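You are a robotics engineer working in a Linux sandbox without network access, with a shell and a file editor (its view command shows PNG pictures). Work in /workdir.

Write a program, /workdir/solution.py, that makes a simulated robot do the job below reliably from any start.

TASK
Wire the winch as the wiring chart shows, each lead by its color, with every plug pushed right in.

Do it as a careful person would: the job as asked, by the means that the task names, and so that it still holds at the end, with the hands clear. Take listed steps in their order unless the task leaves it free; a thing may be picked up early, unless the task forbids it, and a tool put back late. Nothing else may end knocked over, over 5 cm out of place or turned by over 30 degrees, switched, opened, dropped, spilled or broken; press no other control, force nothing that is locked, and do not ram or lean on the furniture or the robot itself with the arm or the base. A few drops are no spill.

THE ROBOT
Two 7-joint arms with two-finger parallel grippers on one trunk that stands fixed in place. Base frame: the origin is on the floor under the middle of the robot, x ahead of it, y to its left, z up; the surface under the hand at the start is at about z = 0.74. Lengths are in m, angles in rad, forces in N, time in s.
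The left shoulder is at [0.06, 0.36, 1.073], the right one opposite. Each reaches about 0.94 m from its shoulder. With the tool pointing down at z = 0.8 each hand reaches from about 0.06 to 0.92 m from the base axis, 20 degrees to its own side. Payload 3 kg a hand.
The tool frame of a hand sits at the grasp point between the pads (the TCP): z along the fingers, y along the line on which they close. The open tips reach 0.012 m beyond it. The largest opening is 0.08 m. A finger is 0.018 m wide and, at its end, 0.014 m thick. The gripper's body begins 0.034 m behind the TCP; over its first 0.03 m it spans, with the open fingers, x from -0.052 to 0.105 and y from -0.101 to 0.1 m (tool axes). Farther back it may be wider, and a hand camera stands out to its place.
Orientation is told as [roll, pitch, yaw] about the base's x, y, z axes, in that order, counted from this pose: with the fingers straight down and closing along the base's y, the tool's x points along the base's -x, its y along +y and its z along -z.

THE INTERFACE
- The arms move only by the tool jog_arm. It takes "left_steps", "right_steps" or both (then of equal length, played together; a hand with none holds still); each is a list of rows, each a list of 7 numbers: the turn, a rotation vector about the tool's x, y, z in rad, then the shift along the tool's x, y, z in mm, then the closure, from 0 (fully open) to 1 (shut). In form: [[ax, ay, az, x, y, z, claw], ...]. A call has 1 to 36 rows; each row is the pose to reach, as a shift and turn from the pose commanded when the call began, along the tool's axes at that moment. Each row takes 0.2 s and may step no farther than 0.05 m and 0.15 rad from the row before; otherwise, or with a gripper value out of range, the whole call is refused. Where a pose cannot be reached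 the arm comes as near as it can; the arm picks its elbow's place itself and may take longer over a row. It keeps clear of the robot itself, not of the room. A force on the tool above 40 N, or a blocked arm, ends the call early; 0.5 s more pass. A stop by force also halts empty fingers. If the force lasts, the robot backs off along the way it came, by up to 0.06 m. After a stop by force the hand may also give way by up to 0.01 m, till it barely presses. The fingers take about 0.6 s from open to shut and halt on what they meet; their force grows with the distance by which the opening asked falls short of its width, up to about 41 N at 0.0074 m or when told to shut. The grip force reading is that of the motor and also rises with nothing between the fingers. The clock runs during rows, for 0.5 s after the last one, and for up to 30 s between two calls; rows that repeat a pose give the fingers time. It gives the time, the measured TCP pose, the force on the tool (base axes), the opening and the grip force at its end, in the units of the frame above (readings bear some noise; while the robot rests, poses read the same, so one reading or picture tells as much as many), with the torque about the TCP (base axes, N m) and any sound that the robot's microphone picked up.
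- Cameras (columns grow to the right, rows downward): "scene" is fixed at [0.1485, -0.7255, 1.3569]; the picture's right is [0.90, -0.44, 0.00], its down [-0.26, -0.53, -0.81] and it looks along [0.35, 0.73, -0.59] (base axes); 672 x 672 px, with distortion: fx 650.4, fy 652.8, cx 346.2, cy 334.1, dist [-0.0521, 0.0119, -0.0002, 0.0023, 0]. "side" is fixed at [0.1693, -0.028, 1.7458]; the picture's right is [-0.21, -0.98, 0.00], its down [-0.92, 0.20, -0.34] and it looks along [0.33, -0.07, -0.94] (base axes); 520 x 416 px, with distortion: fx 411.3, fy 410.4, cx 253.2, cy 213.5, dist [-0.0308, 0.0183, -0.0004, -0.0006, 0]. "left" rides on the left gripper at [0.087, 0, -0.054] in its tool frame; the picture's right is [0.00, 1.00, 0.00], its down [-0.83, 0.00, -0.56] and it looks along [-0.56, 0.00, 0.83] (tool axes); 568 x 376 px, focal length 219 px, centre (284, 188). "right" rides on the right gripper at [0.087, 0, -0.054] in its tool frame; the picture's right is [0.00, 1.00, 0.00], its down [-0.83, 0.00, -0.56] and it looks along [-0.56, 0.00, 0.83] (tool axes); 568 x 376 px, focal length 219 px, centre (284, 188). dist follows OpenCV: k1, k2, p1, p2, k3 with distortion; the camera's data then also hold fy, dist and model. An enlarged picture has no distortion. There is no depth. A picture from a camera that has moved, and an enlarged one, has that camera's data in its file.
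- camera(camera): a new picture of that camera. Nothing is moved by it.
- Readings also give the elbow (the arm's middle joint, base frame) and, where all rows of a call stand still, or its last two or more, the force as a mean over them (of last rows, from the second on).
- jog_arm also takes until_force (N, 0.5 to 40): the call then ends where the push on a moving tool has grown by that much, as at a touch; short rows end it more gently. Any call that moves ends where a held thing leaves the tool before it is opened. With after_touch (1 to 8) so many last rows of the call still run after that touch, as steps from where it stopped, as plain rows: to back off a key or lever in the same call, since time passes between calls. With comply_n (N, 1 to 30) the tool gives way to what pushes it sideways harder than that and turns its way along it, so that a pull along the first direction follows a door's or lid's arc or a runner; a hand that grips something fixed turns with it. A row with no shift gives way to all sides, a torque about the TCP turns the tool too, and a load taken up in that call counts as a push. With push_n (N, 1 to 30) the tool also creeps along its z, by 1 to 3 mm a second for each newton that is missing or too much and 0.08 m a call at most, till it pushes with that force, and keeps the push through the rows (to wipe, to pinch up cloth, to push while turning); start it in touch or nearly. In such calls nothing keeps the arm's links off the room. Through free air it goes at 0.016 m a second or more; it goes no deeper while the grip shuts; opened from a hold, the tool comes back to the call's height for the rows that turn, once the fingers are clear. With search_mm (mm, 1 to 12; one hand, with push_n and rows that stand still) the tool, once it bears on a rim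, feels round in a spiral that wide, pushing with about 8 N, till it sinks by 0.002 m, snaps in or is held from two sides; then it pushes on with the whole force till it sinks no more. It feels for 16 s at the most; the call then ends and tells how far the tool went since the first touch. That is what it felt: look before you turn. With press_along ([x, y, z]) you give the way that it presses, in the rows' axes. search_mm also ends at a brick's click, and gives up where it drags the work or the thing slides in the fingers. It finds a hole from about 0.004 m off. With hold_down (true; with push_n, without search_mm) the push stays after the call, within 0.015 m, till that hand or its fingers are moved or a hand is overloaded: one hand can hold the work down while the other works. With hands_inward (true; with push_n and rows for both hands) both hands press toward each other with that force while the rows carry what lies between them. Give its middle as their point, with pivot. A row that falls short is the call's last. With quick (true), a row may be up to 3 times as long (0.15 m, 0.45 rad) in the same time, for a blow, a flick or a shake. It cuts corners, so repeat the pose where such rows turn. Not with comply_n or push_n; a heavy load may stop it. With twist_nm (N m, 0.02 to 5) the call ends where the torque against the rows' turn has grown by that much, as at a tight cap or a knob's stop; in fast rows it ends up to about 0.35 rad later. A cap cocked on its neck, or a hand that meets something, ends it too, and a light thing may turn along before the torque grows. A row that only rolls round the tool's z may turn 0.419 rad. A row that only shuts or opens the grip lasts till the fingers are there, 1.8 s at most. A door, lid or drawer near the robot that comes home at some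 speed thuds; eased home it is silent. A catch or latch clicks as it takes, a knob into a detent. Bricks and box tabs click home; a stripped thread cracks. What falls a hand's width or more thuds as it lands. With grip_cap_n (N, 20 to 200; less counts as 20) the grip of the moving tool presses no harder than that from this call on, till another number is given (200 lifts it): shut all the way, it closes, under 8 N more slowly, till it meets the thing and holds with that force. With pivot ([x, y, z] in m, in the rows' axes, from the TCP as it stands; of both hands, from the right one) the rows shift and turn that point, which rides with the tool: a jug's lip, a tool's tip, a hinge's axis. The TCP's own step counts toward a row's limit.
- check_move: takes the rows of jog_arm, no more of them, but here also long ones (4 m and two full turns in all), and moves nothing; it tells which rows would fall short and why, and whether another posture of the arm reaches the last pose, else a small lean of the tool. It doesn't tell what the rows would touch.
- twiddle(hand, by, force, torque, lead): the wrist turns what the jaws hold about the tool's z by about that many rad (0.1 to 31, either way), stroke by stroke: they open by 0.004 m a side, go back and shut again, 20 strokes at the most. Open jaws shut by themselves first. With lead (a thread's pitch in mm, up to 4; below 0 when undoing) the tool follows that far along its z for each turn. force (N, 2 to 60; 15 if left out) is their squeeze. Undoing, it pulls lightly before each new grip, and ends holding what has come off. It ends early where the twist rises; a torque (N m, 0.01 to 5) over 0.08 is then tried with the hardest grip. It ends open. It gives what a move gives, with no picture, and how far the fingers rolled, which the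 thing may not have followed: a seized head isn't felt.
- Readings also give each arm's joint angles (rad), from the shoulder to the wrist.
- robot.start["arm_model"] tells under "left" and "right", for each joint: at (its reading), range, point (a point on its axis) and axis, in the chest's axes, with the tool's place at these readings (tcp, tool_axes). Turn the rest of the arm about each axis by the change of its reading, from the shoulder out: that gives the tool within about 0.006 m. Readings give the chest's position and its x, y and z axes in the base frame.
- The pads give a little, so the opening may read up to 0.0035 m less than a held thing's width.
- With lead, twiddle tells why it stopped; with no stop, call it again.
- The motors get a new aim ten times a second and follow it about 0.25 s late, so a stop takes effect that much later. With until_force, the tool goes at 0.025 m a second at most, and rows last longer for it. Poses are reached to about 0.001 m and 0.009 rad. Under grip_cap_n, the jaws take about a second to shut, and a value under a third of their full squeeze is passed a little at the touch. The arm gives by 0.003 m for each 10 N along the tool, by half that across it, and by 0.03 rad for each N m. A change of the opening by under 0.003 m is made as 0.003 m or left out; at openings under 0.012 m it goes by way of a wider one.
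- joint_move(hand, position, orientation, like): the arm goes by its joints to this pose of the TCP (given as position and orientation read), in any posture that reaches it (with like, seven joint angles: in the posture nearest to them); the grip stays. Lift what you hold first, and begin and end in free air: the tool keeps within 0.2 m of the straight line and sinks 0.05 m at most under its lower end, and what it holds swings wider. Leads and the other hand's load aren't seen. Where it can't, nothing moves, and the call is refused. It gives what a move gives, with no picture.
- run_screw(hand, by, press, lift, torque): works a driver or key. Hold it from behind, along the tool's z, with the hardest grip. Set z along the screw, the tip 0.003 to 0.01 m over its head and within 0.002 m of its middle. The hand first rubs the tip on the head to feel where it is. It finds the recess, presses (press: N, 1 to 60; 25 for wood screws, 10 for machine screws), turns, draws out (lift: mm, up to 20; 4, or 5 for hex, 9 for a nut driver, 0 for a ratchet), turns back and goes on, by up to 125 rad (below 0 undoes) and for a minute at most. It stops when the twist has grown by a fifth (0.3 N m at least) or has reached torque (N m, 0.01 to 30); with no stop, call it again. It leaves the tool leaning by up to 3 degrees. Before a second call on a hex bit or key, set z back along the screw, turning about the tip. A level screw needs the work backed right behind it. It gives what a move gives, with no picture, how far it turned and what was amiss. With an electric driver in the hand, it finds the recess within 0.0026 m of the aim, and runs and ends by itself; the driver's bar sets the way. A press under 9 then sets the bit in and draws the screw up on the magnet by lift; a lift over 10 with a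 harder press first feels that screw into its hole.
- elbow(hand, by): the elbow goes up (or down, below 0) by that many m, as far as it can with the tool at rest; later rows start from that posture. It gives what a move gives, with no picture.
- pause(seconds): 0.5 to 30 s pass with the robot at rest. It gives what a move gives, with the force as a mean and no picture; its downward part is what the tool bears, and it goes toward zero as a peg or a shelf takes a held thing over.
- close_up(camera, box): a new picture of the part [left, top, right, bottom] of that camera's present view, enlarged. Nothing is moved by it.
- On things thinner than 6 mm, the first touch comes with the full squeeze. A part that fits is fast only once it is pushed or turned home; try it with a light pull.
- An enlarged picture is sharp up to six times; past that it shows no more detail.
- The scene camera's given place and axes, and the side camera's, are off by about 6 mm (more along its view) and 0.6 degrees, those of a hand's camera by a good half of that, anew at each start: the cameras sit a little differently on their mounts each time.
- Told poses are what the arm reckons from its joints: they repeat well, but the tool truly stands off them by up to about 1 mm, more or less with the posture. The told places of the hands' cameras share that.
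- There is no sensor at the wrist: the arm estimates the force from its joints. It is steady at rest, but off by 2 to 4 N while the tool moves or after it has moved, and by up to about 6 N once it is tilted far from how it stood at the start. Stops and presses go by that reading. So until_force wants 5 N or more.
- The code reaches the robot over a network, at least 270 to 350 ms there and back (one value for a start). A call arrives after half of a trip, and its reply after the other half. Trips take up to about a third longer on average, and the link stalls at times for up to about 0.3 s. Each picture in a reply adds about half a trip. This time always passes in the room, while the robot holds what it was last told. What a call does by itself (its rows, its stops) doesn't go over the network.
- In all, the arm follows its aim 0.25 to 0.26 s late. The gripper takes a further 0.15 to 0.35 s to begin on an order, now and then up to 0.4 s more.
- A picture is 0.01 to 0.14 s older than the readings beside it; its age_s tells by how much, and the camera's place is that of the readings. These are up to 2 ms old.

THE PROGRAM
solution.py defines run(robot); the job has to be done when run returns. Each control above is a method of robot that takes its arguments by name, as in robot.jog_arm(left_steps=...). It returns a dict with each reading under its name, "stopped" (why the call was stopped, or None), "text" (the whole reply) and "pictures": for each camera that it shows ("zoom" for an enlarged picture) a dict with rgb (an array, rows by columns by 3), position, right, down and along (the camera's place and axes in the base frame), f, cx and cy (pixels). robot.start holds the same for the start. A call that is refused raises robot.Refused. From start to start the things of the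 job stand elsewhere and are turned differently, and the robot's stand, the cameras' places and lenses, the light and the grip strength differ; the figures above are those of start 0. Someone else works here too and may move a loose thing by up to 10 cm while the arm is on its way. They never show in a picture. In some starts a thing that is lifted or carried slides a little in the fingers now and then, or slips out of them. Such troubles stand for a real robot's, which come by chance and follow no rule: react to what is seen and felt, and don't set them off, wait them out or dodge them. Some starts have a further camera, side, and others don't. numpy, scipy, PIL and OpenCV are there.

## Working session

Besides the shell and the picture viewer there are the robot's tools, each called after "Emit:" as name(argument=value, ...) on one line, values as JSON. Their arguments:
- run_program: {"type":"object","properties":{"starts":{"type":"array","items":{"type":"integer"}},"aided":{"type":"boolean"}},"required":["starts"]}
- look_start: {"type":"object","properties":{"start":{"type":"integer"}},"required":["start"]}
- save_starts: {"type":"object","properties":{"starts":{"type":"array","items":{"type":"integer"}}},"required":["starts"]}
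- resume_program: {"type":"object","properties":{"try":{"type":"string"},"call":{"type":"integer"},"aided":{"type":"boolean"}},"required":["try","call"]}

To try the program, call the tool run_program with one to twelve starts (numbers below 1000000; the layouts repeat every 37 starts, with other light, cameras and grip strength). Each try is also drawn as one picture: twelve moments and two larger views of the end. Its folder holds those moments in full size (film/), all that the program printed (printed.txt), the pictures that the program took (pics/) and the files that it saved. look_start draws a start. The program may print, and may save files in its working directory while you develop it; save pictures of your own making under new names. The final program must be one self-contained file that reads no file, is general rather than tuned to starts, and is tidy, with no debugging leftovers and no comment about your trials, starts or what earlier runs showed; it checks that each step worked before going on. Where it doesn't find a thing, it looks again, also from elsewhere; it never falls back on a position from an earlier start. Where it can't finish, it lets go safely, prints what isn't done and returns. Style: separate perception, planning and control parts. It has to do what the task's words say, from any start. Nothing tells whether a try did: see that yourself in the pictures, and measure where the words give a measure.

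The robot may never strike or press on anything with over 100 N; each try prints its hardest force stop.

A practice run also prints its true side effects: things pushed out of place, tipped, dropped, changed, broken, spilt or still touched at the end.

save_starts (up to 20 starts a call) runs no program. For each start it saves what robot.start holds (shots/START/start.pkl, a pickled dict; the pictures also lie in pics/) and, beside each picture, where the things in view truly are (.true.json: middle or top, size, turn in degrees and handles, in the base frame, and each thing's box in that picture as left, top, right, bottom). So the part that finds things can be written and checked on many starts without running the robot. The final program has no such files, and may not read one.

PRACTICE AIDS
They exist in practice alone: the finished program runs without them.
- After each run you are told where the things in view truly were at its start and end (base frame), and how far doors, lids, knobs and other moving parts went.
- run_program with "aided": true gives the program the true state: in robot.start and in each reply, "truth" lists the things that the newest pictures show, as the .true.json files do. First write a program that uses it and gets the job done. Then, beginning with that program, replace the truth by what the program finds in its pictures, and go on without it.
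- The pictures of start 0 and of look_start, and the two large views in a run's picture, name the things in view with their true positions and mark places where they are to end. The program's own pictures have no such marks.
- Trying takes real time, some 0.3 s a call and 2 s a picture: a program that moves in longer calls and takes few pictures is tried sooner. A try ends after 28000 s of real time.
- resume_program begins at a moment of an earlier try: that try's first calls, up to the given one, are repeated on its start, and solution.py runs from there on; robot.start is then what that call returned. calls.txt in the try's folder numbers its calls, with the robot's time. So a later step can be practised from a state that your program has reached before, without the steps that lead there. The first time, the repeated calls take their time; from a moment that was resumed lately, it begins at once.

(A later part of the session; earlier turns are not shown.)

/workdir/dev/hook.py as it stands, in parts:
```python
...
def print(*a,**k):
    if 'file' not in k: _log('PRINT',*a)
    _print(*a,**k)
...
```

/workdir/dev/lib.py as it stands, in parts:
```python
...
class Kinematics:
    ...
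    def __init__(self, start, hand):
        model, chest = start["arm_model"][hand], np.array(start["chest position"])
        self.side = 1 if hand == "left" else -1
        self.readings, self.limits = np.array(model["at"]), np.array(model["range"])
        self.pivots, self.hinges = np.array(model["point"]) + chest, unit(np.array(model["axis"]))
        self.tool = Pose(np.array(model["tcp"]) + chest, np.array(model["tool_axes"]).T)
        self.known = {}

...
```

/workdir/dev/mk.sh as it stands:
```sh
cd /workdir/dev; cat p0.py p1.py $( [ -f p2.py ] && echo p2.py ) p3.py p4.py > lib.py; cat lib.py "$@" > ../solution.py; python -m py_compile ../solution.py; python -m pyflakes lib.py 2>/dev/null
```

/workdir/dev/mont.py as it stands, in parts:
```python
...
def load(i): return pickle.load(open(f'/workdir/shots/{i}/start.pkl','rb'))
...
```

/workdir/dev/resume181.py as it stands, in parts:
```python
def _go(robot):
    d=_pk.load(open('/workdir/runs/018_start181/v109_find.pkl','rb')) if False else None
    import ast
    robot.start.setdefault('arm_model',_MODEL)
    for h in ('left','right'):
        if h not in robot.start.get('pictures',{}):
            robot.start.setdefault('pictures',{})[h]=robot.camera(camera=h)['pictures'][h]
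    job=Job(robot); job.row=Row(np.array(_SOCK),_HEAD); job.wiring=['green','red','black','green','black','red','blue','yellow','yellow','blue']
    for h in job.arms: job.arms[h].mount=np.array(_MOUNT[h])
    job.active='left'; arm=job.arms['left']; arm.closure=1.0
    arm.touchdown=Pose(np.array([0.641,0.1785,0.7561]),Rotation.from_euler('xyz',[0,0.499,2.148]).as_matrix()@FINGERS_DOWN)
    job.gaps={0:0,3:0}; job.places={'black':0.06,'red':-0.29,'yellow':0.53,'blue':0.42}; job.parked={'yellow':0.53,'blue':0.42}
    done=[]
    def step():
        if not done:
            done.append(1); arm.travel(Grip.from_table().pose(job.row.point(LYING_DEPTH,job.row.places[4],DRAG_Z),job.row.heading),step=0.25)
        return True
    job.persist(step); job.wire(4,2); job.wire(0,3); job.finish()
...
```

```bash
cd /workdir/dev && cat p1.py p2.py
```

```text
# ---------------------------------------------------------------------------------------------
# Perception
# ---------------------------------------------------------------------------------------------

HUES = {"red": 1, "yellow": 47, "green": 130, "blue": 222}


class View:
    """A picture from a hand's camera, with the pose of the camera and of the hand."""

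    def __init__(self, picture, hand, tool, opening):
        self.hand, self.tool, self.opening = hand, tool, opening
        self.rgb = np.asarray(picture["rgb"], np.float32)
        self.focal, self.middle = picture["f"], np.array([picture["cx"], picture["cy"]])
        self.told_position = np.array(picture["position"])
        self.told_axes = np.array([picture["right"], picture["down"], picture["along"]]).T
        self.remount(np.zeros(6))

    def remount(self, error):
        """Corrects the camera's pose by a shift and a turn along its own axes."""
        self.position = self.told_position + self.told_axes @ error[:3]
        self.axes = self.told_axes @ Rotation.from_rotvec(error[3:]).as_matrix()

    def project(self, points):
        seen = (points - self.position) @ self.axes
        return self.middle + self.focal * seen[..., :2] / np.maximum(seen[..., 2:], 1e-3)

    def at_height(self, pixel, height):
        ray = self.axes @ np.append((pixel - self.middle) / self.focal, 1.0)
        return self.position + ray * (height - self.position[2]) / ray[2]

    def sample(self, image, points):
        """The image's values where the points (rows x columns x 3) show; NaN outside of it."""
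        pixels = (self.project(points) - 0.5).astype(np.float32)
        return cv2.remap(image, pixels, None, cv2.INTER_LINEAR,
                         borderMode=cv2.BORDER_CONSTANT, borderValue=(np.nan,) * 4)


def lattice(middle, row_step, column_step, rows, columns):
    return (middle + np.arange(-rows, rows + 1)[:, None, None] * row_step
            + np.arange(-columns, columns + 1)[None, :, None] * column_step)


def peaks(score, least, apart):
    return np.argwhere((score >= least) & (score == cv2.dilate(score, np.ones((apart, apart)))))


def spot_score(grey, radius):
    """Correlation with a dark spot of this radius (pixels) on a pale ground, as a socket shows it."""
    outer = radius * RING_RADIUS / HOLE_RADIUS
    span = np.arange(-np.ceil(outer), np.ceil(outer) + 1)
    distance = np.hypot(*np.meshgrid(span, span))
    weight = (distance <= outer) / np.sum(distance <= outer)
    shape = np.clip((distance / radius - 1) / 0.6, -0.5, 0.5)
    shape -= np.sum(shape * weight)
    shape /= np.sqrt(np.sum(shape ** 2 * weight))
    unseen = cv2.filter2D(np.isnan(grey).astype(np.float32), -1, weight) > 1e-4
    grey = np.nan_to_num(grey)
    variance = cv2.filter2D(grey ** 2, -1, weight) - cv2.filter2D(grey, -1, weight) ** 2
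    score = cv2.filter2D(grey, -1, shape * weight) / np.sqrt(np.abs(variance) + 64)
    return np.where(unseen, np.float32(0), score)


def socket_candidates(view):
    """Places where the view shows a socket's ring, taken to be at the sockets' height."""
    grey, step = view.rgb.mean(axis=2), 0.001
    for ahead in np.arange(0.45, 1.0, 0.03):
        face = lattice(np.array([ahead, view.position[1], SOCKET_Z]), step * UP, np.array([0, step, 0]), 35, 500)
        for cell in peaks(spot_score(view.sample(grey, face), HOLE_RADIUS / step), 0.8, 9):
            place = view.at_height(view.project(face[tuple(cell)]), SOCKET_Z)
            if abs(place[0] - ahead) < 0.02:
                yield place


def find_row(views):
    """The straight row of sockets, roughly, or None unless the views show all of them."""
    found = np.array([place for view in views for place in socket_candidates(view)])
    best = []
    for first in found:
        for second in found[found[:, 1] > first[1] + 0.15]:
            inward = np.cross(unit(second - first), UP)
            members = []
            for place in found[np.abs((found - first) @ inward) < 0.015]:
                if all(np.linalg.norm(place - other) > 0.028 for other in members):
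                    members.append(place)
            best = max(best, members, key=len)
    if len(best) != 2 * len(COLOURS):
        return None
    best = np.array(best)
    return Row(best, -np.arctan(np.polyfit(best[:, 1], best[:, 0], 1)[0]))


def socket_pixel(view, row, socket, reach):
    """Where the view shows the hole of a socket that is expected within reach of a place, or None."""
    step = 0.0004
    cells = int((reach + RING_RADIUS) / step) + 3
    face = lattice(socket, step * UP, step * row.left, cells, cells)
    score = spot_score(view.sample(view.rgb.mean(axis=2), face), HOLE_RADIUS / step)
    spots = [(i, j) for i, j in peaks(score, 0.8, 9) if np.linalg.norm(face[i, j] - socket) < reach]
    if not spots:
        return None
    i, j = max(spots, key=lambda cell: score[cell])
    up, left = ((a - c) / (2 * (a - 2 * b + c) - 1e-9) for a, b, c in (score[i - 1:i + 2, j], score[i, j - 1:j + 2]))
    return view.project(face[i, j] + step * (up * UP + left * row.left))


def adjust_row(views, row):
    """Fits the sockets' places and the mounting errors of both cameras to all views at once."""
    mounts = np.zeros(12)
    spread = np.tile([0.003] * 3 + [0.006] * 3, 2)
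    for reach in (0.018, 0.005):
        sightings = [(view, index, pixel) for view in views for index, socket in enumerate(row.sockets)
                     if (pixel := socket_pixel(view, row, socket, reach)) is not None]

        def misfit(values):
            heading, sockets = values[12], values[13:].reshape(-1, 3)
            for view in views:
                view.remount(values[:6] if view.hand == "left" else values[6:12])
            misses = [(view.project(sockets[index]) - pixel) / view.focal
                      * np.linalg.norm(sockets[index] - view.position) for view, index, pixel in sightings]
            off_line = (sockets - sockets.mean(axis=0)) @ np.array([direction(heading), UP]).T
            return np.r_[np.ravel(misses) / 0.0005, off_line.ravel() / 0.0003, values[:12] / spread,
                         (sockets - row.sockets).ravel() / 0.02]

        values = least_squares(misfit, np.r_[mounts, row.heading, row.sockets.ravel()],
                               loss="soft_l1", x_scale=0.001).x
        misfit(values)
        mounts, row = values[:12], Row(values[13:].reshape(-1, 3), values[12])
    return row, {"left": mounts[:6], "right": mounts[6:]}


def colour_name(rgb):
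    """The name of a colour that is given as a share of white."""
    hue, saturation, value = cv2.cvtColor(np.float32(rgb).reshape(1, 1, 3), cv2.COLOR_RGB2HSV)[0, 0]
    if saturation * value < 0.15:
        return "black"
    return min(HUES, key=lambda name: abs(wrap(np.radians(hue - HUES[name]))))


def read_chart(view, row):
    """The colour that the chart gives each socket, or None. Its terminal dots are spaced like the sockets."""
    shares = (row.places - row.places[0]) / (row.places[-1] - row.places[0])
    lines = []
    for radius in (3, 4, 5.5, 7.5):
        score = spot_score(view.rgb.min(axis=2), radius)
        near = cv2.dilate(score, np.ones((3, 3)))
        dots = peaks(score, 0.65, 7)
        for first in dots:
            drop, width = (dots - first).T
            for last in dots[(width > 25 * radius) & (np.abs(drop) < 0.1 * width)]:
                line = np.rint(first + shares[:, None] * (last - first)).astype(int)
                lines.append((near[tuple(line.T)].min(), int(2 * radius), line))
    for score, margin, line in sorted(lines, key=lambda entry: -entry[0]):
        if score < 0.55:
            break
        names = []
        for i, j in line:
            ink, paper = (cv2.getRectSubPix(view.rgb, (size, size), (float(j), float(i))).reshape(-1, 3)
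                          for size in (3, 2 * margin + 1))
            names.append(colour_name(np.median(ink, axis=0) / np.percentile(paper, 70, axis=0)))
        if all(names.count(colour) == 2 for colour in COLOURS):
            return names
    return None


def ramp(values, zero, one):
    return np.clip((values - zero) / (one - zero), 0, 1)


def balanced(view):
    """The picture as a share of the table's colour, which is the commonest pale colour in it."""
    pixels = view.rgb[::4, ::4].reshape(-1, 3)
    low, high = pixels.min(axis=1), pixels.max(axis=1)
    pale = pixels[(low >= min(0.6, np.median(low / (high + 1))) * high) & (high >= np.median(high))]
    return (view.rgb + 2) / np.median(pale, axis=0)


def colour_map(rgb, colour):
    """How well each pixel of a balanced picture matches a lead's colour, from 0 to 1."""
    hue, saturation, value = cv2.split(cv2.cvtColor(rgb, cv2.COLOR_RGB2HSV))
    if colour == "black":
        return ramp(value, 0.62, 0.42) * ramp(saturation, 0.35, 0.2)
    return ramp(saturation, 0.18, 0.4) * ramp(np.abs((hue - HUES[colour] + 180) % 360 - 180), 25, 12)


def flank(places, radii):
    """Points on a plug: place along the axis, offset across it, bulge toward the camera, and the edge's normal."""
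    return [(place, radius, 0, 0, 1) for place, radius in np.broadcast(places, radii)]


def rim(place, radius, degrees, outward=1):
    """Points as those of a flank, on a circle round the axis at these angles from the camera's side of it."""
    return [(place, radius * np.sin(angle), radius * np.cos(angle), outward, 0) for angle in np.radians(degrees)]


def both_sides(points):
    return np.vstack([points, np.multiply(points, [1, -1, 1, 1, -1])])


FLAT = TIP - 0.0006     # the flat end of the pin, inside of its chamfer
BOOT_FLANK = flank(np.linspace(BOOT + 0.001, HEEL - 0.003, 4), np.linspace(0.0035, 0.0043, 4))
OUTLINE = both_sides(flank(np.linspace(HEEL + 0.004, COLLAR - 0.002, 8), BARREL_RADIUS) + BOOT_FLANK
                     + flank((TIP - 0.012, TIP - 0.003), PIN_RADIUS) + rim(FLAT, 0.0017, (15, 45))
                     + rim(COLLAR, BARREL_RADIUS, (32, 42, 53)) + rim(COLLAR, 0.001, (90,))
                     + rim(HEEL, 0.0055, (170, 147, 115), -1) + [(HEEL + 0.0012, 0.0065, 0, -0.62, 0.78)])
EDGES = both_sides(flank(np.linspace(COLLAR + 0.012, TIP - 0.003, 6), PIN_RADIUS) + rim(COLLAR, PIN_RADIUS, (10, 25))
                   + rim(FLAT, 0.0017, (130, 150, 170)) + [(FLAT - 0.0008, 0.0023, 0, 0.7, 0.7)]
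                   + rim(COLLAR, BARREL_RADIUS, (8, 20, 32, 44, 56, 68, 115, 130, 145))
                   + flank(np.linspace(0.001, COLLAR - 0.001, 4), BARREL_RADIUS)
                   + rim(HEEL, 0.0055, (15, 40, 60)) + BOOT_FLANK + rim(BOOT, 0.0033, (40, 60)))


class Matcher:
    """Fits and judges plugs of one colour in one view."""

    def __init__(self, view, colour):
        rgb = balanced(view)
        self.view, self.share = view, colour_map(rgb, colour)
        self.ink, self.shades = 1 - rgb.min(axis=2), np.log(view.rgb + 15)
        self.evidence = self.ink + np.ptp(rgb, axis=2) / 2

    def contrast(self, image, model, step, centres, axes, silhouette=False):
        """The image's values inside less those outside of a model's points, for many poses at once."""
        place, offset, bulge, forward, sideways = model.T[..., None]
        rays, axes = (centres - self.view.position)[:, None], axes[:, None]
        side = unit(np.cross(rays, axes))
        near = np.cross(side, axes) * (np.sign(np.sum(rays * axes, axis=2, keepdims=True) + place) if silhouette else 1)
        points = centres[:, None] + place * axes + offset * side + bulge * near
        normals = step * (forward * axes + sideways * side)
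        return np.nan_to_num(self.view.sample(image, points - normals) - self.view.sample(image, points + normals))

    def crispness(self, image, step, centres, axes):
        """From 0 to 1, how clearly the edges of plugs in these poses show."""
        contrast = np.linalg.norm(self.contrast(image, EDGES, step, centres, axes), axis=-1)
        return np.mean(contrast / (contrast + 0.15), axis=1)

    def evolve(self, guess, shifts, turns, ratings, count, pivot=0.0):
        """The plug near the guess that is rated best; found by an evolution strategy, with a round for each rating.

        shifts (along, across, toward the camera) and turns (heading, pitch; about the pivot, a place on the axis)
        tell how far off the guess may be.
        """
        start = guess.at(pivot)
        frame = np.diag(shifts) @ [guess.axis, direction(guess.heading + np.pi / 2), unit(self.view.position - start)]
        random, mean, spread = np.random.default_rng(0), np.zeros(5), np.eye(5)
        for rating in ratings:
            trials = random.multivariate_normal(mean, spread, count)
            angles = [guess.heading, guess.pitch] + trials[:, 3:] * turns
            axes = direction(*angles.T).T
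            centres = start + trials[:, :3] @ frame - pivot * axes
            sunk = LYING_Z - 0.002 - centres[:, 2] - np.minimum(HEEL * axes[:, 2], COLLAR * axes[:, 2])
            scores = rating(centres, axes) - 20 * np.maximum(0, sunk)
            order = np.argsort(0.001 * np.sum(trials ** 2, axis=1) - scores)
            best = trials[order[:count // 8]]
            mean, spread = best.mean(axis=0), (best - mean).T @ (best - mean) / len(best)
        return Plug(guess.colour, centres[order[0]], *wrap(angles[order[0]]), scores[order[0]])

    def fit(self, guess, shifts, turns, rounds=10, up_to=np.inf):
        """The plug near the guess whose outline, behind up_to, stands out best from a pale ground."""
        def rating(centres, axes):
            return np.mean([self.contrast(self.evidence, OUTLINE[OUTLINE[:, 0] < up_to], step, centres, axes, True)
                            for step in (0.0003, 0.0009, 0.002)], axis=(0, 2))

        return self.evolve(guess, shifts, turns, [rating] * rounds, 16 * rounds)

    def sharpen(self, rough):
        """Finds a plug's distance and pitch as well, from its fine edges, by trying several of each."""
        scale, ratings = self.view.focal / np.linalg.norm(rough.centre - self.view.position), []
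        for step in (0.0012, 0.0006, 0.0003):
            ratings += 4 * [partial(self.crispness, cv2.GaussianBlur(self.shades, None, scale * step / 2), step)]
        pixel, fits = self.view.project(rough.at(FLAT)), []
        for rise, pitch in product((-0.004, 0.004), np.linspace(-0.25, 0.5, 6)):
            tip = self.view.at_height(pixel, rough.at(-0.012)[2] + rise + 0.047 * np.sin(pitch))
            guess = replace(rough, centre=tip - FLAT * direction(rough.heading, pitch), pitch=pitch)
            fits.append(self.evolve(guess, (0.0012, 0.0012, 0.004), (0.035, 0.06), ratings, 240, FLAT))
        return max(fits, key=lambda plug: plug.score)

    def slide(self, guess, places, *spreads, **options):
        """The best of the fits that begin at these places along the guess's axis."""
        return max((self.fit(replace(guess, centre=centre), *spreads, **options) for centre in guess.at(places)),
                   key=lambda plug: plug.score)

    def strips(self, image, plug, start, end, offsets=(0,)):
        """The image's means on lines along the plug, at these offsets from its axis."""
        side = unit(np.cross(plug.centre - self.view.position, plug.axis))
        lines = plug.at(np.linspace(start, end, 12)) + np.multiply.outer(offsets, side)[:, None]
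        return np.nan_to_num(self.view.sample(image, lines)).mean(axis=1)

    def filling(self, plug):
        """How much of the barrel has the colour, over its whole width."""
        return self.strips(self.share, plug, HEEL + 0.005, COLLAR - 0.002, (-0.005, 0, 0.005)).min()

    def pointing(self, plug):
        """By how much the boot is darker than the pin; below zero for a plug that is turned round."""
        return (self.strips(self.ink, plug, BOOT, HEEL - 0.002)
                - self.strips(self.ink, plug, COLLAR + 0.003, COLLAR + 0.016))[0]

    def likeness(self, plug):
        """From 0 to 1, how sure it is that a loose plug lies there."""
        beside = self.strips(self.share, plug, HEEL, COLLAR, (-0.0105, 0.0105)).mean()
        ahead = self.strips(self.share, plug, COLLAR + 0.004, TIP, (-0.005, 0, 0.005)).mean()
        crispness = self.crispness(self.shades, 0.0012, plug.centre[None], plug.axis[None])[0]
        return (ramp(self.filling(plug), 0.25, 0.8) * ramp(self.pointing(plug), 0.05, 0.45) * ramp(crispness, 0.4, 0.65)
                * ramp(beside, 0.7, 0.2) * ramp(ahead, 0.7, 0.2) * ramp(plug.score, 0.04, 0.14))


def barrel_stencil(angle, step):
    """A filter that answers 1 to a barrel lying at this angle to the rows of a top view."""
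    cells = lattice(np.zeros(3), step * direction(-angle), step * direction(np.pi / 2 - angle), 18, 18)
    beyond = np.abs(cells[..., :2]) - [(COLLAR - HEEL) / 2, BARREL_RADIUS]
    inside = beyond.max(axis=2) < -0.0015
    beside = (np.abs(beyond.max(axis=2) - 0.004) < 0.002) & (beyond[..., 1] > -0.003)
    return np.float32(inside / inside.sum() - 0.8 * beside / beside.sum())


@dataclass
class Sight:
    """What a view shows on the table: loose plugs, and for each colour the points that it covers."""
    plugs: list
    cover: dict


def scan_table(view, row, seated):
    """Finds the loose plugs and the cables in a view from above of the table in front of the devices."""
    rgb, step, middle = balanced(view), 0.0015, (HEEL + COLLAR) / 2
    fingers = [view.tool.position + points @ view.tool.axes.T for points in finger_points(view.opening)]
    for points in fingers + [around(plug.at(middle), 0.02, 0.009, 0.009) for plug in seated]:
        cv2.fillConvexPoly(rgb, cv2.convexHull(np.int32(view.project(points))), (1, 1, 1))
    table = lattice(row.point(-0.17, row.along(view.position), LYING_Z), step * row.inward, step * row.left, 113, 240)
    top = np.nan_to_num(view.sample(rgb, table), nan=1.0)
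    shares = {colour: colour_map(top, colour) for colour in COLOURS}
    angles = np.arange(18) * np.pi / 18
    stencils = [barrel_stencil(angle, step) for angle in angles]
    found, plugs = [], []
    for colour, share in shares.items():
        matcher = Matcher(view, colour)
        answers = np.array([cv2.filter2D(share, -1, stencil, borderType=cv2.BORDER_CONSTANT) for stencil in stencils])
        best = cv2.GaussianBlur(answers.max(axis=0), (3, 3), 0)
        for i, j in sorted(peaks(best, 0.55, 13), key=lambda cell: -best[tuple(cell)])[:6]:
            for heading in row.heading + angles[answers[:, i, j].argmax()] + np.array([0, np.pi]):
                guess = Plug(colour, table[i, j] - middle * direction(heading), heading)
                plug = matcher.fit(guess, (0.002, 0.001, 0), (0.1, 0), rounds=5)
                found.append(replace(plug, score=matcher.likeness(plug)))
    for plug in sorted(found, key=lambda plug: -plug.score):
        if (plug.score > 0.22 and sum(other.colour == plug.colour for other in plugs + seated) < 2
                and all(np.linalg.norm(plug.at(middle) - other.at(middle)) > 0.012 for other in plugs)):
            plugs.append(plug)
    for plug in plugs:      # every boot is black, whatever the lead's colour
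        shares["black"][np.linalg.norm(table - plug.at((BOOT + HEEL) / 2), axis=2) < 0.009] = 0
    return Sight(plugs, {colour: table[::2, ::2][share[::2, ::2] > 0.7] for colour, share in shares.items()})


def measure_plug(view, expected):
    """A loose plug's exact pose from a close view, or None if it is not near its expected place."""
    matcher = Matcher(view, expected.colour)
    turned = replace(expected, centre=expected.at(HEEL + COLLAR), heading=expected.heading + np.pi)
    guesses = [matcher.slide(guess, (-0.008, 0, 0.008), (0.003, 0.003, 0.005), (0.1, 0.05))
               for guess in (expected, turned)]
    plug = max(map(matcher.sharpen, [expected] + guesses), key=lambda plug: plug.score)
    if plug.score < 0.53 or matcher.filling(plug) < 0.2:
        return None
    if plug.at(HEEL / 2)[2] < LYING_Z + 0.005 and abs(plug.pitch) < 0.08:
        return replace(plug, centre=view.at_height(view.project(plug.centre), LYING_Z), pitch=0.0)
    return plug


def measure_held(view, expected):
    """The pose of the plug in the fingers, or None if it is not seen near the expected one."""
    matcher = Matcher(view, expected.colour)
    plug = matcher.sharpen(matcher.slide(expected, (-0.008, 0, 0.008), (0.003, 0.0007, 0.003), (0.015, 0.12)))
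    return plug if plug.score > 0.58 else None


def seating_gap(view, seated):
    """How far a socket's plug stands out from its seated place, or None if there is none of its colour."""
    matcher = Matcher(view, seated.colour)
    plug = matcher.slide(seated, -0.006 * np.arange(5), (0.002, 0.0007, 0.0005), (0.02, 0.02),
                         rounds=8, up_to=COLLAR + 0.003)
    return (seated.centre - plug.centre) @ seated.axis if matcher.filling(plug) > 0.5 and plug.score > 0.16 else None
```

```bash
cd /workdir/dev && python - <<'E'
import pickle
d=pickle.load(open('/workdir/shots/181/start.pkl','rb'))
print(d.keys())
open('resume181.py','a').write('\n_MODEL=%r\n_CHEST=%r\n'%(d['arm_model'],d['chest position']))
s=open('resume181.py').read().replace("    robot.start.setdefault('arm_model',_MODEL)\n","    robot.start.setdefault('arm_model',_MODEL); robot.start.setdefault('chest position',_CHEST)\n")
open('resume181.py','w').write(s)
E
tail -c 600 resume181.py; sh mk.sh hook.py resume181.py; sed -n 105,125p ../runs/018_start181/calls.txt | cut -c1-260
```

```text
dict_keys(['stopped', 'text', 't', 'left_position', 'left_orientation', 'left_wrist_force', 'left_wrist_torque', 'left_width', 'left_gripper_force', 'left_joint angles', 'left_elbow', 'right_position', 'right_orientation', 'right_wrist_force', 'right_wrist_torque', 'right_width', 'right_gripper_force', 'right_joint angles', 'right_elbow', 'chest position', 'chest axes', 'pictures', 'arm_model'])
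64774, 2.07694]], 'point': [[0.06, -0.36, 0.0], [0.06, -0.36, 0.0], [0.0873, -0.3524, 0.3147], [0.1644, -0.3239, 0.3074], [0.5293, -0.1884, 0.2553], [0.5293, -0.1884, 0.2553], [0.6117, -0.1577, 0.1482]], 'axis': [[0.0, 0.0, 1.0], [-0.2679, 0.9635, 0.0], [0.0864, 0.024, 0.996], [-0.3469, 0.9379, 0.0075], [0.8819, 0.3289, -0.3378], [-0.3495, 0.937, -0.0001], [-0.0007, -0.0004, -1.0]], 'slides': [False, False, False, False, False, False, False], 'tcp': [0.6116, -0.1578, 0.0482], 'tool_axes': [[-1.0, 0.0006, 0.0007], [0.0006, 1.0, -0.0004], [-0.0007, -0.0004, -1.0]]}}
_CHEST=[0.0, -0.0001, 1.073]
105 225.4 s jog_arm
106 226.0 s close_up
107 228.1 s joint_move
108 228.5 s camera
109 233.1 s joint_move
110 233.6 s close_up
111 237.5 s jog_arm
112 241.5 s jog_arm
113 243.2 s jog_arm
114 244.9 s jog_arm
115 247.6 s joint_move
116 250.3 s jog_arm
117 253.3 s jog_arm
118 256.0 s jog_arm
119 257.4 s joint_move
120 258.8 s joint_move
121 260.2 s joint_move
122 261.8 s joint_move
123 263.4 s joint_move
124 264.9 s joint_move
125 266.3 s joint_move
```

Emit:
resume_program(try="018_start181", call=114)

```text
start 181: the program ran to its end; ended at 458 s after 98 calls; force stops 1, the hardest at 40 N; side effects: none; picture: runs/021_start181/film.png
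truly, at the start (base frame, m): green winch lead middle [0.533, -0.028, 0.744]; green bullet plug middle [0.63, 0.044, 0.747], turned -69.0 degrees; green bullet plug middle [0.651, -0.016, 0.748], turned -69.0 degrees; red winch lead middle [0.536, -0.194, 0.744]; red bullet plug middle [0.655, -0.188, 0.747], turned -102.0 degrees; red bullet plug middle [0.642, -0.25, 0.747], turned -102.0 degrees; black winch lead middle [0.579, -0.082, 0.745]; black bullet plug middle [0.698, -0.077, 0.747], turned -103.0 degrees; black bullet plug middle [0.684, -0.139, 0.747], turned -104.0 degrees; yellow winch lead middle [0.539, 0.346, 0.746]; yellow bullet plug middle [0.635, 0.4, 0.75], turned 128.0 degrees; yellow bullet plug middle [0.65, 0.344, 0.747], turned 81.0 degrees; blue winch lead middle [0.565, 0.248, 0.744]; blue bullet plug middle [0.681, 0.221, 0.747], turned -118.0 degrees; blue bullet plug middle [0.651, 0.165, 0.747], turned -119.0 degrees
truly, at the end (base frame, m): green winch lead middle [0.642, 0.267, 0.773]; green bullet plug middle [0.734, 0.395, 0.782], turned -90.0 degrees; green bullet plug middle [0.734, 0.14, 0.782], turned -90.0 degrees; red winch lead middle [0.536, -0.194, 0.744]; red bullet plug middle [0.655, -0.188, 0.747], turned -102.0 degrees; red bullet plug middle [0.642, -0.25, 0.747], turned -102.0 degrees; black winch lead middle [0.652, 0.188, 0.768]; black bullet plug middle [0.734, 0.095, 0.782], turned -90.0 degrees; black bullet plug middle [0.734, 0.237, 0.782], turned -89.0 degrees; yellow winch lead middle [0.488, 0.604, 0.746]; yellow bullet plug middle [0.589, 0.526, 0.747], turned 69.0 degrees; yellow bullet plug middle [0.611, 0.636, 0.748], turned 88.0 degrees; blue winch lead middle [0.489, 0.492, 0.744]; blue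 bullet plug middle [0.608, 0.501, 0.747], turned -103.0 degrees; blue bullet plug middle [0.591, 0.422, 0.747], turned -110.0 degrees
Trying again: no hand can take the green plug.
Trying again: no hand can take the green plug.
Laying the green lead out anew.
Not done: red in socket 2 from the left, red in socket 6 from the left, blue in socket 7 from the left, yellow in socket 8 from the left, yellow in socket 9 from the left, blue in socket 10 from the left.
```

```bash
cd /workdir/dev && ls ../runs | tail -5; grep -v "^    \|look" ../runs/021_start181/log.txt | cut -c1-250 | head -60; cat ../runs/021_start181/printed.txt
```

```text
018_start181
018_start183
018_start99
019_start181
021_start181
1 jm l t 252.4 [0.5947, 0.0952, 0.8226] [0.002, 0.504, -3.138] w 0.0 F [1.7, 0.6, -0.5] q [-0.69, 1.09, 1.2, 2.16, -1.93, 0.97, -1.49] real 4 ['stops so far: 1, the hardest at 40 N']
2 jm l t 254.1 [0.5713, 0.115, 0.9702] [0.002, 0.503, -3.138] w 0.0 F [0.1, 0.1, 0.1] q [-0.98, 0.92, 1.57, 2.3, -1.61, 1.04, -1.67] real 2 ['stops so far: 1, the hardest at 40 N']
4 jm l t 258.6 [0.6488, 0.0999, 0.8451] [0.002, 0.503, 2.456] w 0.0 F [-0.1, -0.3, 0.8] q [-0.73, 1.11, 1.12, 2.01, -1.65, 0.56, -2.48] real 5 ['stops so far: 1, the hardest at 40 N']
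6 jog5 l t 263.3 [0.6491, 0.1009, 0.8051] [0.0, 0.499, 2.213] w 0.038 F [1.2, -2.1, 0.5] q [-0.72, 1.22, 1.07, 1.95, -1.56, 0.51, -2.85] real 4 ['stops so far: 1, the hardest at 40 N']
7 jog16 l t 267.6 [0.6491, 0.1013, 0.7554] [0.0, 0.497, 2.215] w 0.038 F [-0.4, -0.3, 1.4] q [-0.67, 1.3, 0.99, 1.88, -1.65, 0.46, -2.82] real 6 ['stops so far: 1, the hardest at 40 N', 'stopped in row 16 (left hand): the force on the tool changed by
8 jog1 l t 269.1 [0.6492, 0.1014, 0.7554] [0.0, 0.498, 2.213] w 0.0135 F [-0.3, 0.0, 0.9] q [-0.67, 1.3, 0.99, 1.88, -1.65, 0.46, -2.82] real 5 ['stops so far: 1, the hardest at 40 N']
9 jog4 l t 270.9 [0.6307, 0.1018, 0.8143] [0.0, 0.497, 2.215] w 0.0135 F [0.1, 1.4, 0.6] q [-0.75, 1.18, 1.08, 2.02, -1.57, 0.5, -2.8] real 6 ['stops so far: 1, the hardest at 40 N']
10 jm l t 273.8 [0.5917, 0.0948, 0.822] [0.0, 0.501, -3.14] w 0.0131 F [0.6, -0.9, -0.2] q [-0.71, 1.13, 1.22, 2.17, -1.95, 1.01, -1.5] real 7 ['stops so far: 1, the hardest at 40 N']
11 jm l t 275.2 [0.6509, 0.0953, 0.788] [-0.002, 0.501, 3.142] w 0.0131 F [-0.6, 0.5, 1.5] q [-0.57, 1.16, 1.08, 1.95, -1.93, 0.9, -1.58] real 4 ['stops so far: 1, the hardest at 40 N']
13 jog1 l t 277.8 [0.6808, 0.0948, 0.7871] [0.0, 0.454, -3.142] w 0.0131 F [1.4, -0.2, 2.3] q [-0.53, 1.2, 1.08, 1.83, -1.83, 0.89, -1.7] real 4 ['stops so far: 1, the hardest at 40 N']
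14 jog5 l t 284.6 [0.7205, 0.0954, 0.789] [-0.002, 0.387, -3.138] w 0.0129 F [-0.8, 0.3, -0.6] q [-0.47, 1.25, 1.07, 1.66, -1.68, 0.91, -1.87] real 22 ['the left tool went since the first touch: [0.0206, 0.0001, 0.0013]', 'heard: snap', 'stops so far
15 jog2 l t 286.2 [0.7212, 0.0947, 0.7887] [-0.002, 0.387, -3.138] w 0.0279 F [1.4, 1.9, 0.3] q [-0.47, 1.25, 1.07, 1.66, -1.68, 0.91, -1.87] real 4 ['stops so far: 1, the hardest at 40 N']
16 jog3 l t 287.7 [0.6471, 0.0958, 0.8504] [-0.002, 0.504, -3.141] w 0.0279 F [0.5, -0.3, -0.4] q [-0.62, 1.03, 1.16, 2.02, -1.79, 0.9, -1.62] real 2 ['stops so far: 1, the hardest at 40 N']
18 jm l t 290.8 [0.5716, -0.0643, 0.97] [0.002, 0.501, -3.136] w 0.0279 F [0.9, -1.3, -1.2] q [-0.36, 0.93, 1.37, 1.92, -1.54, 1.16, -1.55] real 3 ['stops so far: 1, the hardest at 40 N']
20 jm l t 296.0 [0.6392, -0.022, 0.8442] [0.0, 0.497, 2.407] w 0.0279 F [0.1, 0.3, 1.7] q [-0.44, 1.18, 1.12, 1.83, -1.64, 0.64, -2.41] real 6 ['stops so far: 1, the hardest at 40 N']
22 jog4 l t 300.5 [0.638, -0.0218, 0.8045] [0.0, 0.497, 2.407] w 0.031 F [1.2, -0.2, 1.8] q [-0.4, 1.22, 1.05, 1.79, -1.7, 0.6, -2.37] real 4 ['stops so far: 1, the hardest at 40 N']
23 jog16 l t 304.9 [0.6382, -0.0214, 0.7552] [0.0, 0.497, 2.407] w 0.031 F [0.1, 0.5, 1.4] q [-0.36, 1.3, 0.98, 1.73, -1.78, 0.56, -2.33] real 6 ['stops so far: 1, the hardest at 40 N', 'stopped in row 16 (left hand): the force on the tool changed by
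24 jog1 l t 306.6 [0.6382, -0.0214, 0.7552] [0.0, 0.497, 2.407] w 0.0129 F [-0.1, 0.3, 1.9] q [-0.36, 1.3, 0.98, 1.73, -1.78, 0.56, -2.33] real 3 ['stops so far: 1, the hardest at 40 N']
25 jog4 l t 308.4 [0.6308, -0.0212, 0.8148] [0.0, 0.497, 2.407] w 0.0129 F [-0.2, 0.2, 0.0] q [-0.42, 1.19, 1.06, 1.83, -1.69, 0.6, -2.36] real 5 ['stops so far: 1, the hardest at 40 N']
26 jm l t 310.2 [0.613, 0.1087, 0.818] [0.0, 0.496, 2.775] w 0.0129 F [-0.1, 0.0, 1.5] q [-0.72, 1.06, 1.1, 2.11, -1.89, 0.67, -1.91] real 6 ['stops so far: 1, the hardest at 40 N']
27 jm l t 312.0 [0.5942, 0.2381, 0.8223] [0.0, 0.504, -3.136] w 0.0129 F [0.6, -0.6, 0.7] q [-1.06, 1.02, 1.19, 2.32, -2.0, 0.8, -1.64] real 7 ['stops so far: 1, the hardest at 40 N']
28 jm l t 313.4 [0.6537, 0.2376, 0.7889] [0.001, 0.504, -3.136] w 0.0129 F [-0.1, -0.2, 1.3] q [-0.92, 1.14, 1.09, 2.1, -2.01, 0.78, -1.72] real 4 ['stops so far: 1, the hardest at 40 N']
30 jog1 l t 316.0 [0.6802, 0.2382, 0.7884] [0.0, 0.499, -3.137] w 0.0129 F [-0.6, 0.2, 0.2] q [-0.87, 1.16, 1.08, 2.01, -1.96, 0.77, -1.78] real 5 ['stops so far: 1, the hardest at 40 N']
31 jog5 l t 321.6 [0.7195, 0.2373, 0.7897] [-0.005, 0.448, 3.142] w 0.0129 F [1.6, -1.8, 0.1] q [-0.8, 1.21, 1.08, 1.86, -1.82, 0.79, -1.93] real 20 ['the left tool went since the first touch: [0.0298, -0.0003, 0.0008]', 'heard: snap', 'stops so far:
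32 jog2 l t 323.4 [0.7195, 0.2373, 0.7897] [-0.005, 0.448, 3.142] w 0.0279 F [1.2, -0.7, 0.9] q [-0.8, 1.21, 1.08, 1.86, -1.82, 0.79, -1.93] real 5 ['stops so far: 1, the hardest at 40 N']
33 jog3 l t 325.0 [0.6456, 0.238, 0.8513] [0.0, 0.503, -3.14] w 0.0279 F [-0.6, 0.6, 1.2] q [-1.0, 1.02, 1.21, 2.18, -1.86, 0.79, -1.78] real 3 ['stops so far: 1, the hardest at 40 N']
35 jm l t 327.5 [0.6451, 0.3977, 0.851] [-0.003, 0.501, 3.14] w 0.0279 F [1.2, -0.1, 0.5] q [-1.32, 1.01, 1.18, 2.21, -1.82, 0.63, -2.08] real 3 ['stops so far: 1, the hardest at 40 N']
37 jm l t 330.6 [0.6455, 0.1402, 0.8516] [0.0, 0.496, -3.138] w 0.0279 F [0.7, 0.6, -0.2] q [-0.79, 1.11, 1.24, 2.09, -1.86, 0.95, -1.68] real 3 ['stops so far: 1, the hardest at 40 N']
39 jm l t 333.6 [0.5706, 0.2844, 0.9699] [0.0, 0.499, -3.14] w 0.0279 F [0.5, -1.1, -0.4] q [-1.5, 0.94, 1.66, 2.48, -1.61, 0.88, -1.96] real 3 ['stops so far: 1, the hardest at 40 N']
PRINT Trying again: no hand can take the green plug.
41 jog2 l t 337.2 [0.5707, 0.2844, 0.9699] [0.0, 0.497, -3.14] w 0.0279 F [0.5, -1.2, -0.4] q [-1.5, 0.94, 1.66, 2.48, -1.61, 0.88, -1.96] real 3 ['stops so far: 1, the hardest at 40 N']
42 jog1 l t 338.3 [0.5707, 0.2844, 0.9699] [0.0, 0.497, -3.14] w 0.0279 F [0.6, -1.1, -0.4] q [-1.5, 0.94, 1.66, 2.48, -1.61, 0.88, -1.96] real 1 ['stops so far: 1, the hardest at 40 N']
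43 jm l t 340.9 [0.5717, 0.031, 0.9695] [0.0, 0.494, -3.138] w 0.0279 F [0.4, 1.9, -0.9] q [-0.69, 0.92, 1.49, 2.14, -1.57, 1.11, -1.59] real 3 ['stops so far: 1, the hardest at 40 N']
PRINT Trying again: no hand can take the green plug.
45 jog2 l t 344.2 [0.5714, 0.0307, 0.9702] [0.002, 0.494, -3.138] w 0.0279 F [0.2, 1.4, -0.8] q [-0.69, 0.92, 1.49, 2.14, -1.57, 1.11, -1.6] real 3 ['stops so far: 1, the hardest at 40 N']
46 jog1 l t 345.3 [0.5714, 0.0307, 0.9702] [0.002, 0.494, -3.138] w 0.0279 F [0.3, 1.4, -0.7] q [-0.69, 0.92, 1.49, 2.14, -1.57, 1.11, -1.6] real 1 ['stops so far: 1, the hardest at 40 N']
PRINT Laying the green lead out anew.
47 jm l t 347.4 [0.6453, 0.3977, 0.8507] [0.0, 0.499, 3.138] w 0.0279 F [1.2, -0.2, 0.3] q [-1.33, 1.03, 1.19, 2.21, -1.82, 0.64, -2.09] real 3 ['stops so far: 1, the hardest at 40 N']
48 jog4 l t 349.1 [0.703, 0.3967, 0.8231] [0.0, 0.499, -3.138] w 0.0279 F [0.6, 1.3, 0.6] q [-1.17, 1.14, 1.11, 2.0, -1.81, 0.66, -2.14] real 2 ['stops so far: 1, the hardest at 40 N']
49 jog8 l t 351.7 [0.7183, 0.3967, 0.7886] [0.0, 0.499, -3.138] w 0.0279 F [2.5, 1.7, 1.1] q [-1.09, 1.21, 1.05, 1.9, -1.86, 0.63, -2.14] real 3 ['stops so far: 1, the hardest at 40 N']
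50 jog1 l t 353.4 [0.7176, 0.3959, 0.7883] [0.002, 0.499, -3.14] w 0.0139 F [0.2, -1.2, 1.1] q [-1.1, 1.21, 1.05, 1.9, -1.86, 0.63, -2.14] real 3 ['stops so far: 1, the hardest at 40 N']
51 jog22 l t 358.7 [0.654, 0.3969, 0.7881] [0.0, 0.499, -3.136] w 0.0139 F [0.3, 1.0, 0.6] q [-1.22, 1.13, 1.06, 2.11, -1.97, 0.61, -2.0] real 17 ['heard: pop', 'stops so far: 1, the hardest at 40 N']
52 jm l t 360.1 [0.6305, 0.3971, 0.7886] [0.0, 0.499, -3.138] w 0.0139 F [1.7, -0.1, 0.5] q [-1.27, 1.09, 1.06, 2.18, -2.01, 0.6, -1.96] real 4 ['stops so far: 1, the hardest at 40 N']
53 jm l t 362.1 [0.6123, 0.3967, 0.9929] [-0.001, 0.499, -3.141] w 0.0139 F [0.7, 0.5, 0.7] q [-1.66, 0.94, 1.62, 2.37, -1.48, 0.79, -2.28] real 7 ['stops so far: 1, the hardest at 40 N']
54 jm l t 364.0 [0.5938, 0.3964, 1.1973] [0.0, 0.499, -3.136] w 0.0139 F [0.8, 0.0, 0.2] q [-1.82, 0.93, 2.1, 2.2, -1.05, 1.13, -2.52] real 5 ['stops so far: 1, the hardest at 40 N']
55 jm l t 365.6 [0.595, 0.2668, 1.1977] [0.002, 0.498, -3.141] w 0.0139 F [1.5, 0.4, 0.4] q [-1.51, 0.91, 2.09, 2.16, -1.14, 1.22, -2.25] real 5 ['stops so far: 1, the hardest at 40 N']
56 jm l t 367.3 [0.5945, 0.2671, 1.0099] [0.002, 0.503, -3.136] w 0.0139 F [-0.1, -0.3, 1.4] q [-1.44, 0.93, 1.71, 2.39, -1.5, 0.93, -2.0] real 5 ['stops so far: 1, the hardest at 40 N']
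57 jm l t 369.2 [0.5942, 0.2663, 0.822] [0.002, 0.503, -3.136] w 0.0139 F [0.9, -0.3, 0.1] q [-1.12, 1.01, 1.18, 2.33, -2.0, 0.76, -1.68] real 5 ['stops so far: 1, the hardest at 40 N']
58 jog12 l t 372.7 [0.5946, 0.2663, 0.757] [0.002, 0.501, -3.136] w 0.0139 F [0.7, -0.2, 1.6] q [-1.03, 1.12, 1.04, 2.26, -2.17, 0.76, -1.6] real 11 ['stops so far: 1, the hardest at 40 N']
59 jog2 l t 374.2 [0.5947, 0.2665, 0.7571] [0.002, 0.501, -3.134] w 0.0277 F [0.8, -0.2, 1.7] q [-1.03, 1.12, 1.04, 2.26, -2.17, 0.76, -1.6] real 3 ['stops so far: 1, the hardest at 40 N']
60 jog3 l t 375.9 [0.5939, 0.2661, 0.8475] [0.002, 0.501, -3.134] w 0.0277 F [1.0, 0.2, -0.1] q [-1.16, 0.96, 1.24, 2.35, -1.92, 0.75, -1.71] real 2 ['stops so far: 1, the hardest at 40 N']
61 jm l t 377.8 [0.5705, 0.3562, 0.9699] [0.006, 0.503, -3.138] w 0.0277 F [1.6, -0.3, 1.8] q [-1.68, 0.95, 1.65, 2.5, -1.59, 0.79, -2.12] real 3 ['stops so far: 1, the hardest at 40 N']
63 jm l t 381.7 [0.5968, 0.2678, 0.8445] [0.004, 0.498, 3.041] w 0.0277 F [0.7, -1.1, 0.7] q [-1.18, 1.0, 1.23, 2.34, -1.93, 0.71, -1.85] real 5 ['stops so far: 1, the hardest at 40 N']
65 jog4 l t 385.8 [0.5959, 0.2683, 0.8048] [-0.002, 0.501, 3.03] w 0.0228 F [0.4, -1.2, 0.1] q [-1.13, 1.07, 1.14, 2.31, -2.05, 0.71, -1.8] real 4 ['stops so far: 1, the hardest at 40 N']
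66 jog16 l t 390.1 [0.5956, 0.2677, 0.7553] [0.0, 0.501, 3.03] w 0.0228 F [0.5, 0.0, 1.6] q [-1.06, 1.16, 1.04, 2.24, -2.18, 0.71, -1.74] real 6 ['stops so far: 1, the hardest at 40 N', 'stopped in row 16 (left hand): the force on the tool changed by
67 jog1 l t 391.6 [0.5956, 0.2676, 0.7554] [0.0, 0.501, 3.03] w 0.0139 F [0.1, -0.5, 1.7] q [-1.06, 1.16, 1.04, 2.24, -2.18, 0.71, -1.74] real 3 ['stops so far: 1, the hardest at 40 N']
68 jog4 l t 393.3 [0.5951, 0.2678, 0.8138] [0.0, 0.499, 3.032] w 0.0139 F [0.2, -0.2, 0.1] q [-1.13, 1.04, 1.16, 2.32, -2.02, 0.7, -1.81] real 4 ['stops so far: 1, the hardest at 40 N']
69 jm l t 395.6 [0.5937, 0.396, 0.8216] [0.0, 0.503, -3.14] w 0.0139 F [1.1, 0.8, -0.4] q [-1.41, 1.01, 1.15, 2.34, -1.99, 0.61, -1.95] real 7 ['stops so far: 1, the hardest at 40 N']
70 jm l t 397.1 [0.6529, 0.3962, 0.7891] [0.0, 0.503, 3.142] w 0.0139 F [0.0, 0.8, 2.1] q [-1.21, 1.1, 1.03, 2.11, -1.97, 0.58, -1.98] real 3 ['stops so far: 1, the hardest at 40 N']
72 jog1 l t 400.2 [0.6791, 0.3972, 0.7881] [-0.002, 0.55, 3.139] w 0.0139 F [-0.7, 0.6, -0.4] q [-1.16, 1.13, 1.02, 2.03, -2.01, 0.56, -1.97] real 7 ['stops so far: 1, the hardest at 40 N']
Trying again: no hand can take the green plug.
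Trying again: no hand can take the green plug.
Laying the green lead out anew.
Not done: red in socket 2 from the left, red in socket 6 from the left, blue in socket 7 from the left, yellow in socket 8 from the left, yellow in socket 9 from the left, blue in socket 10 from the left.
```

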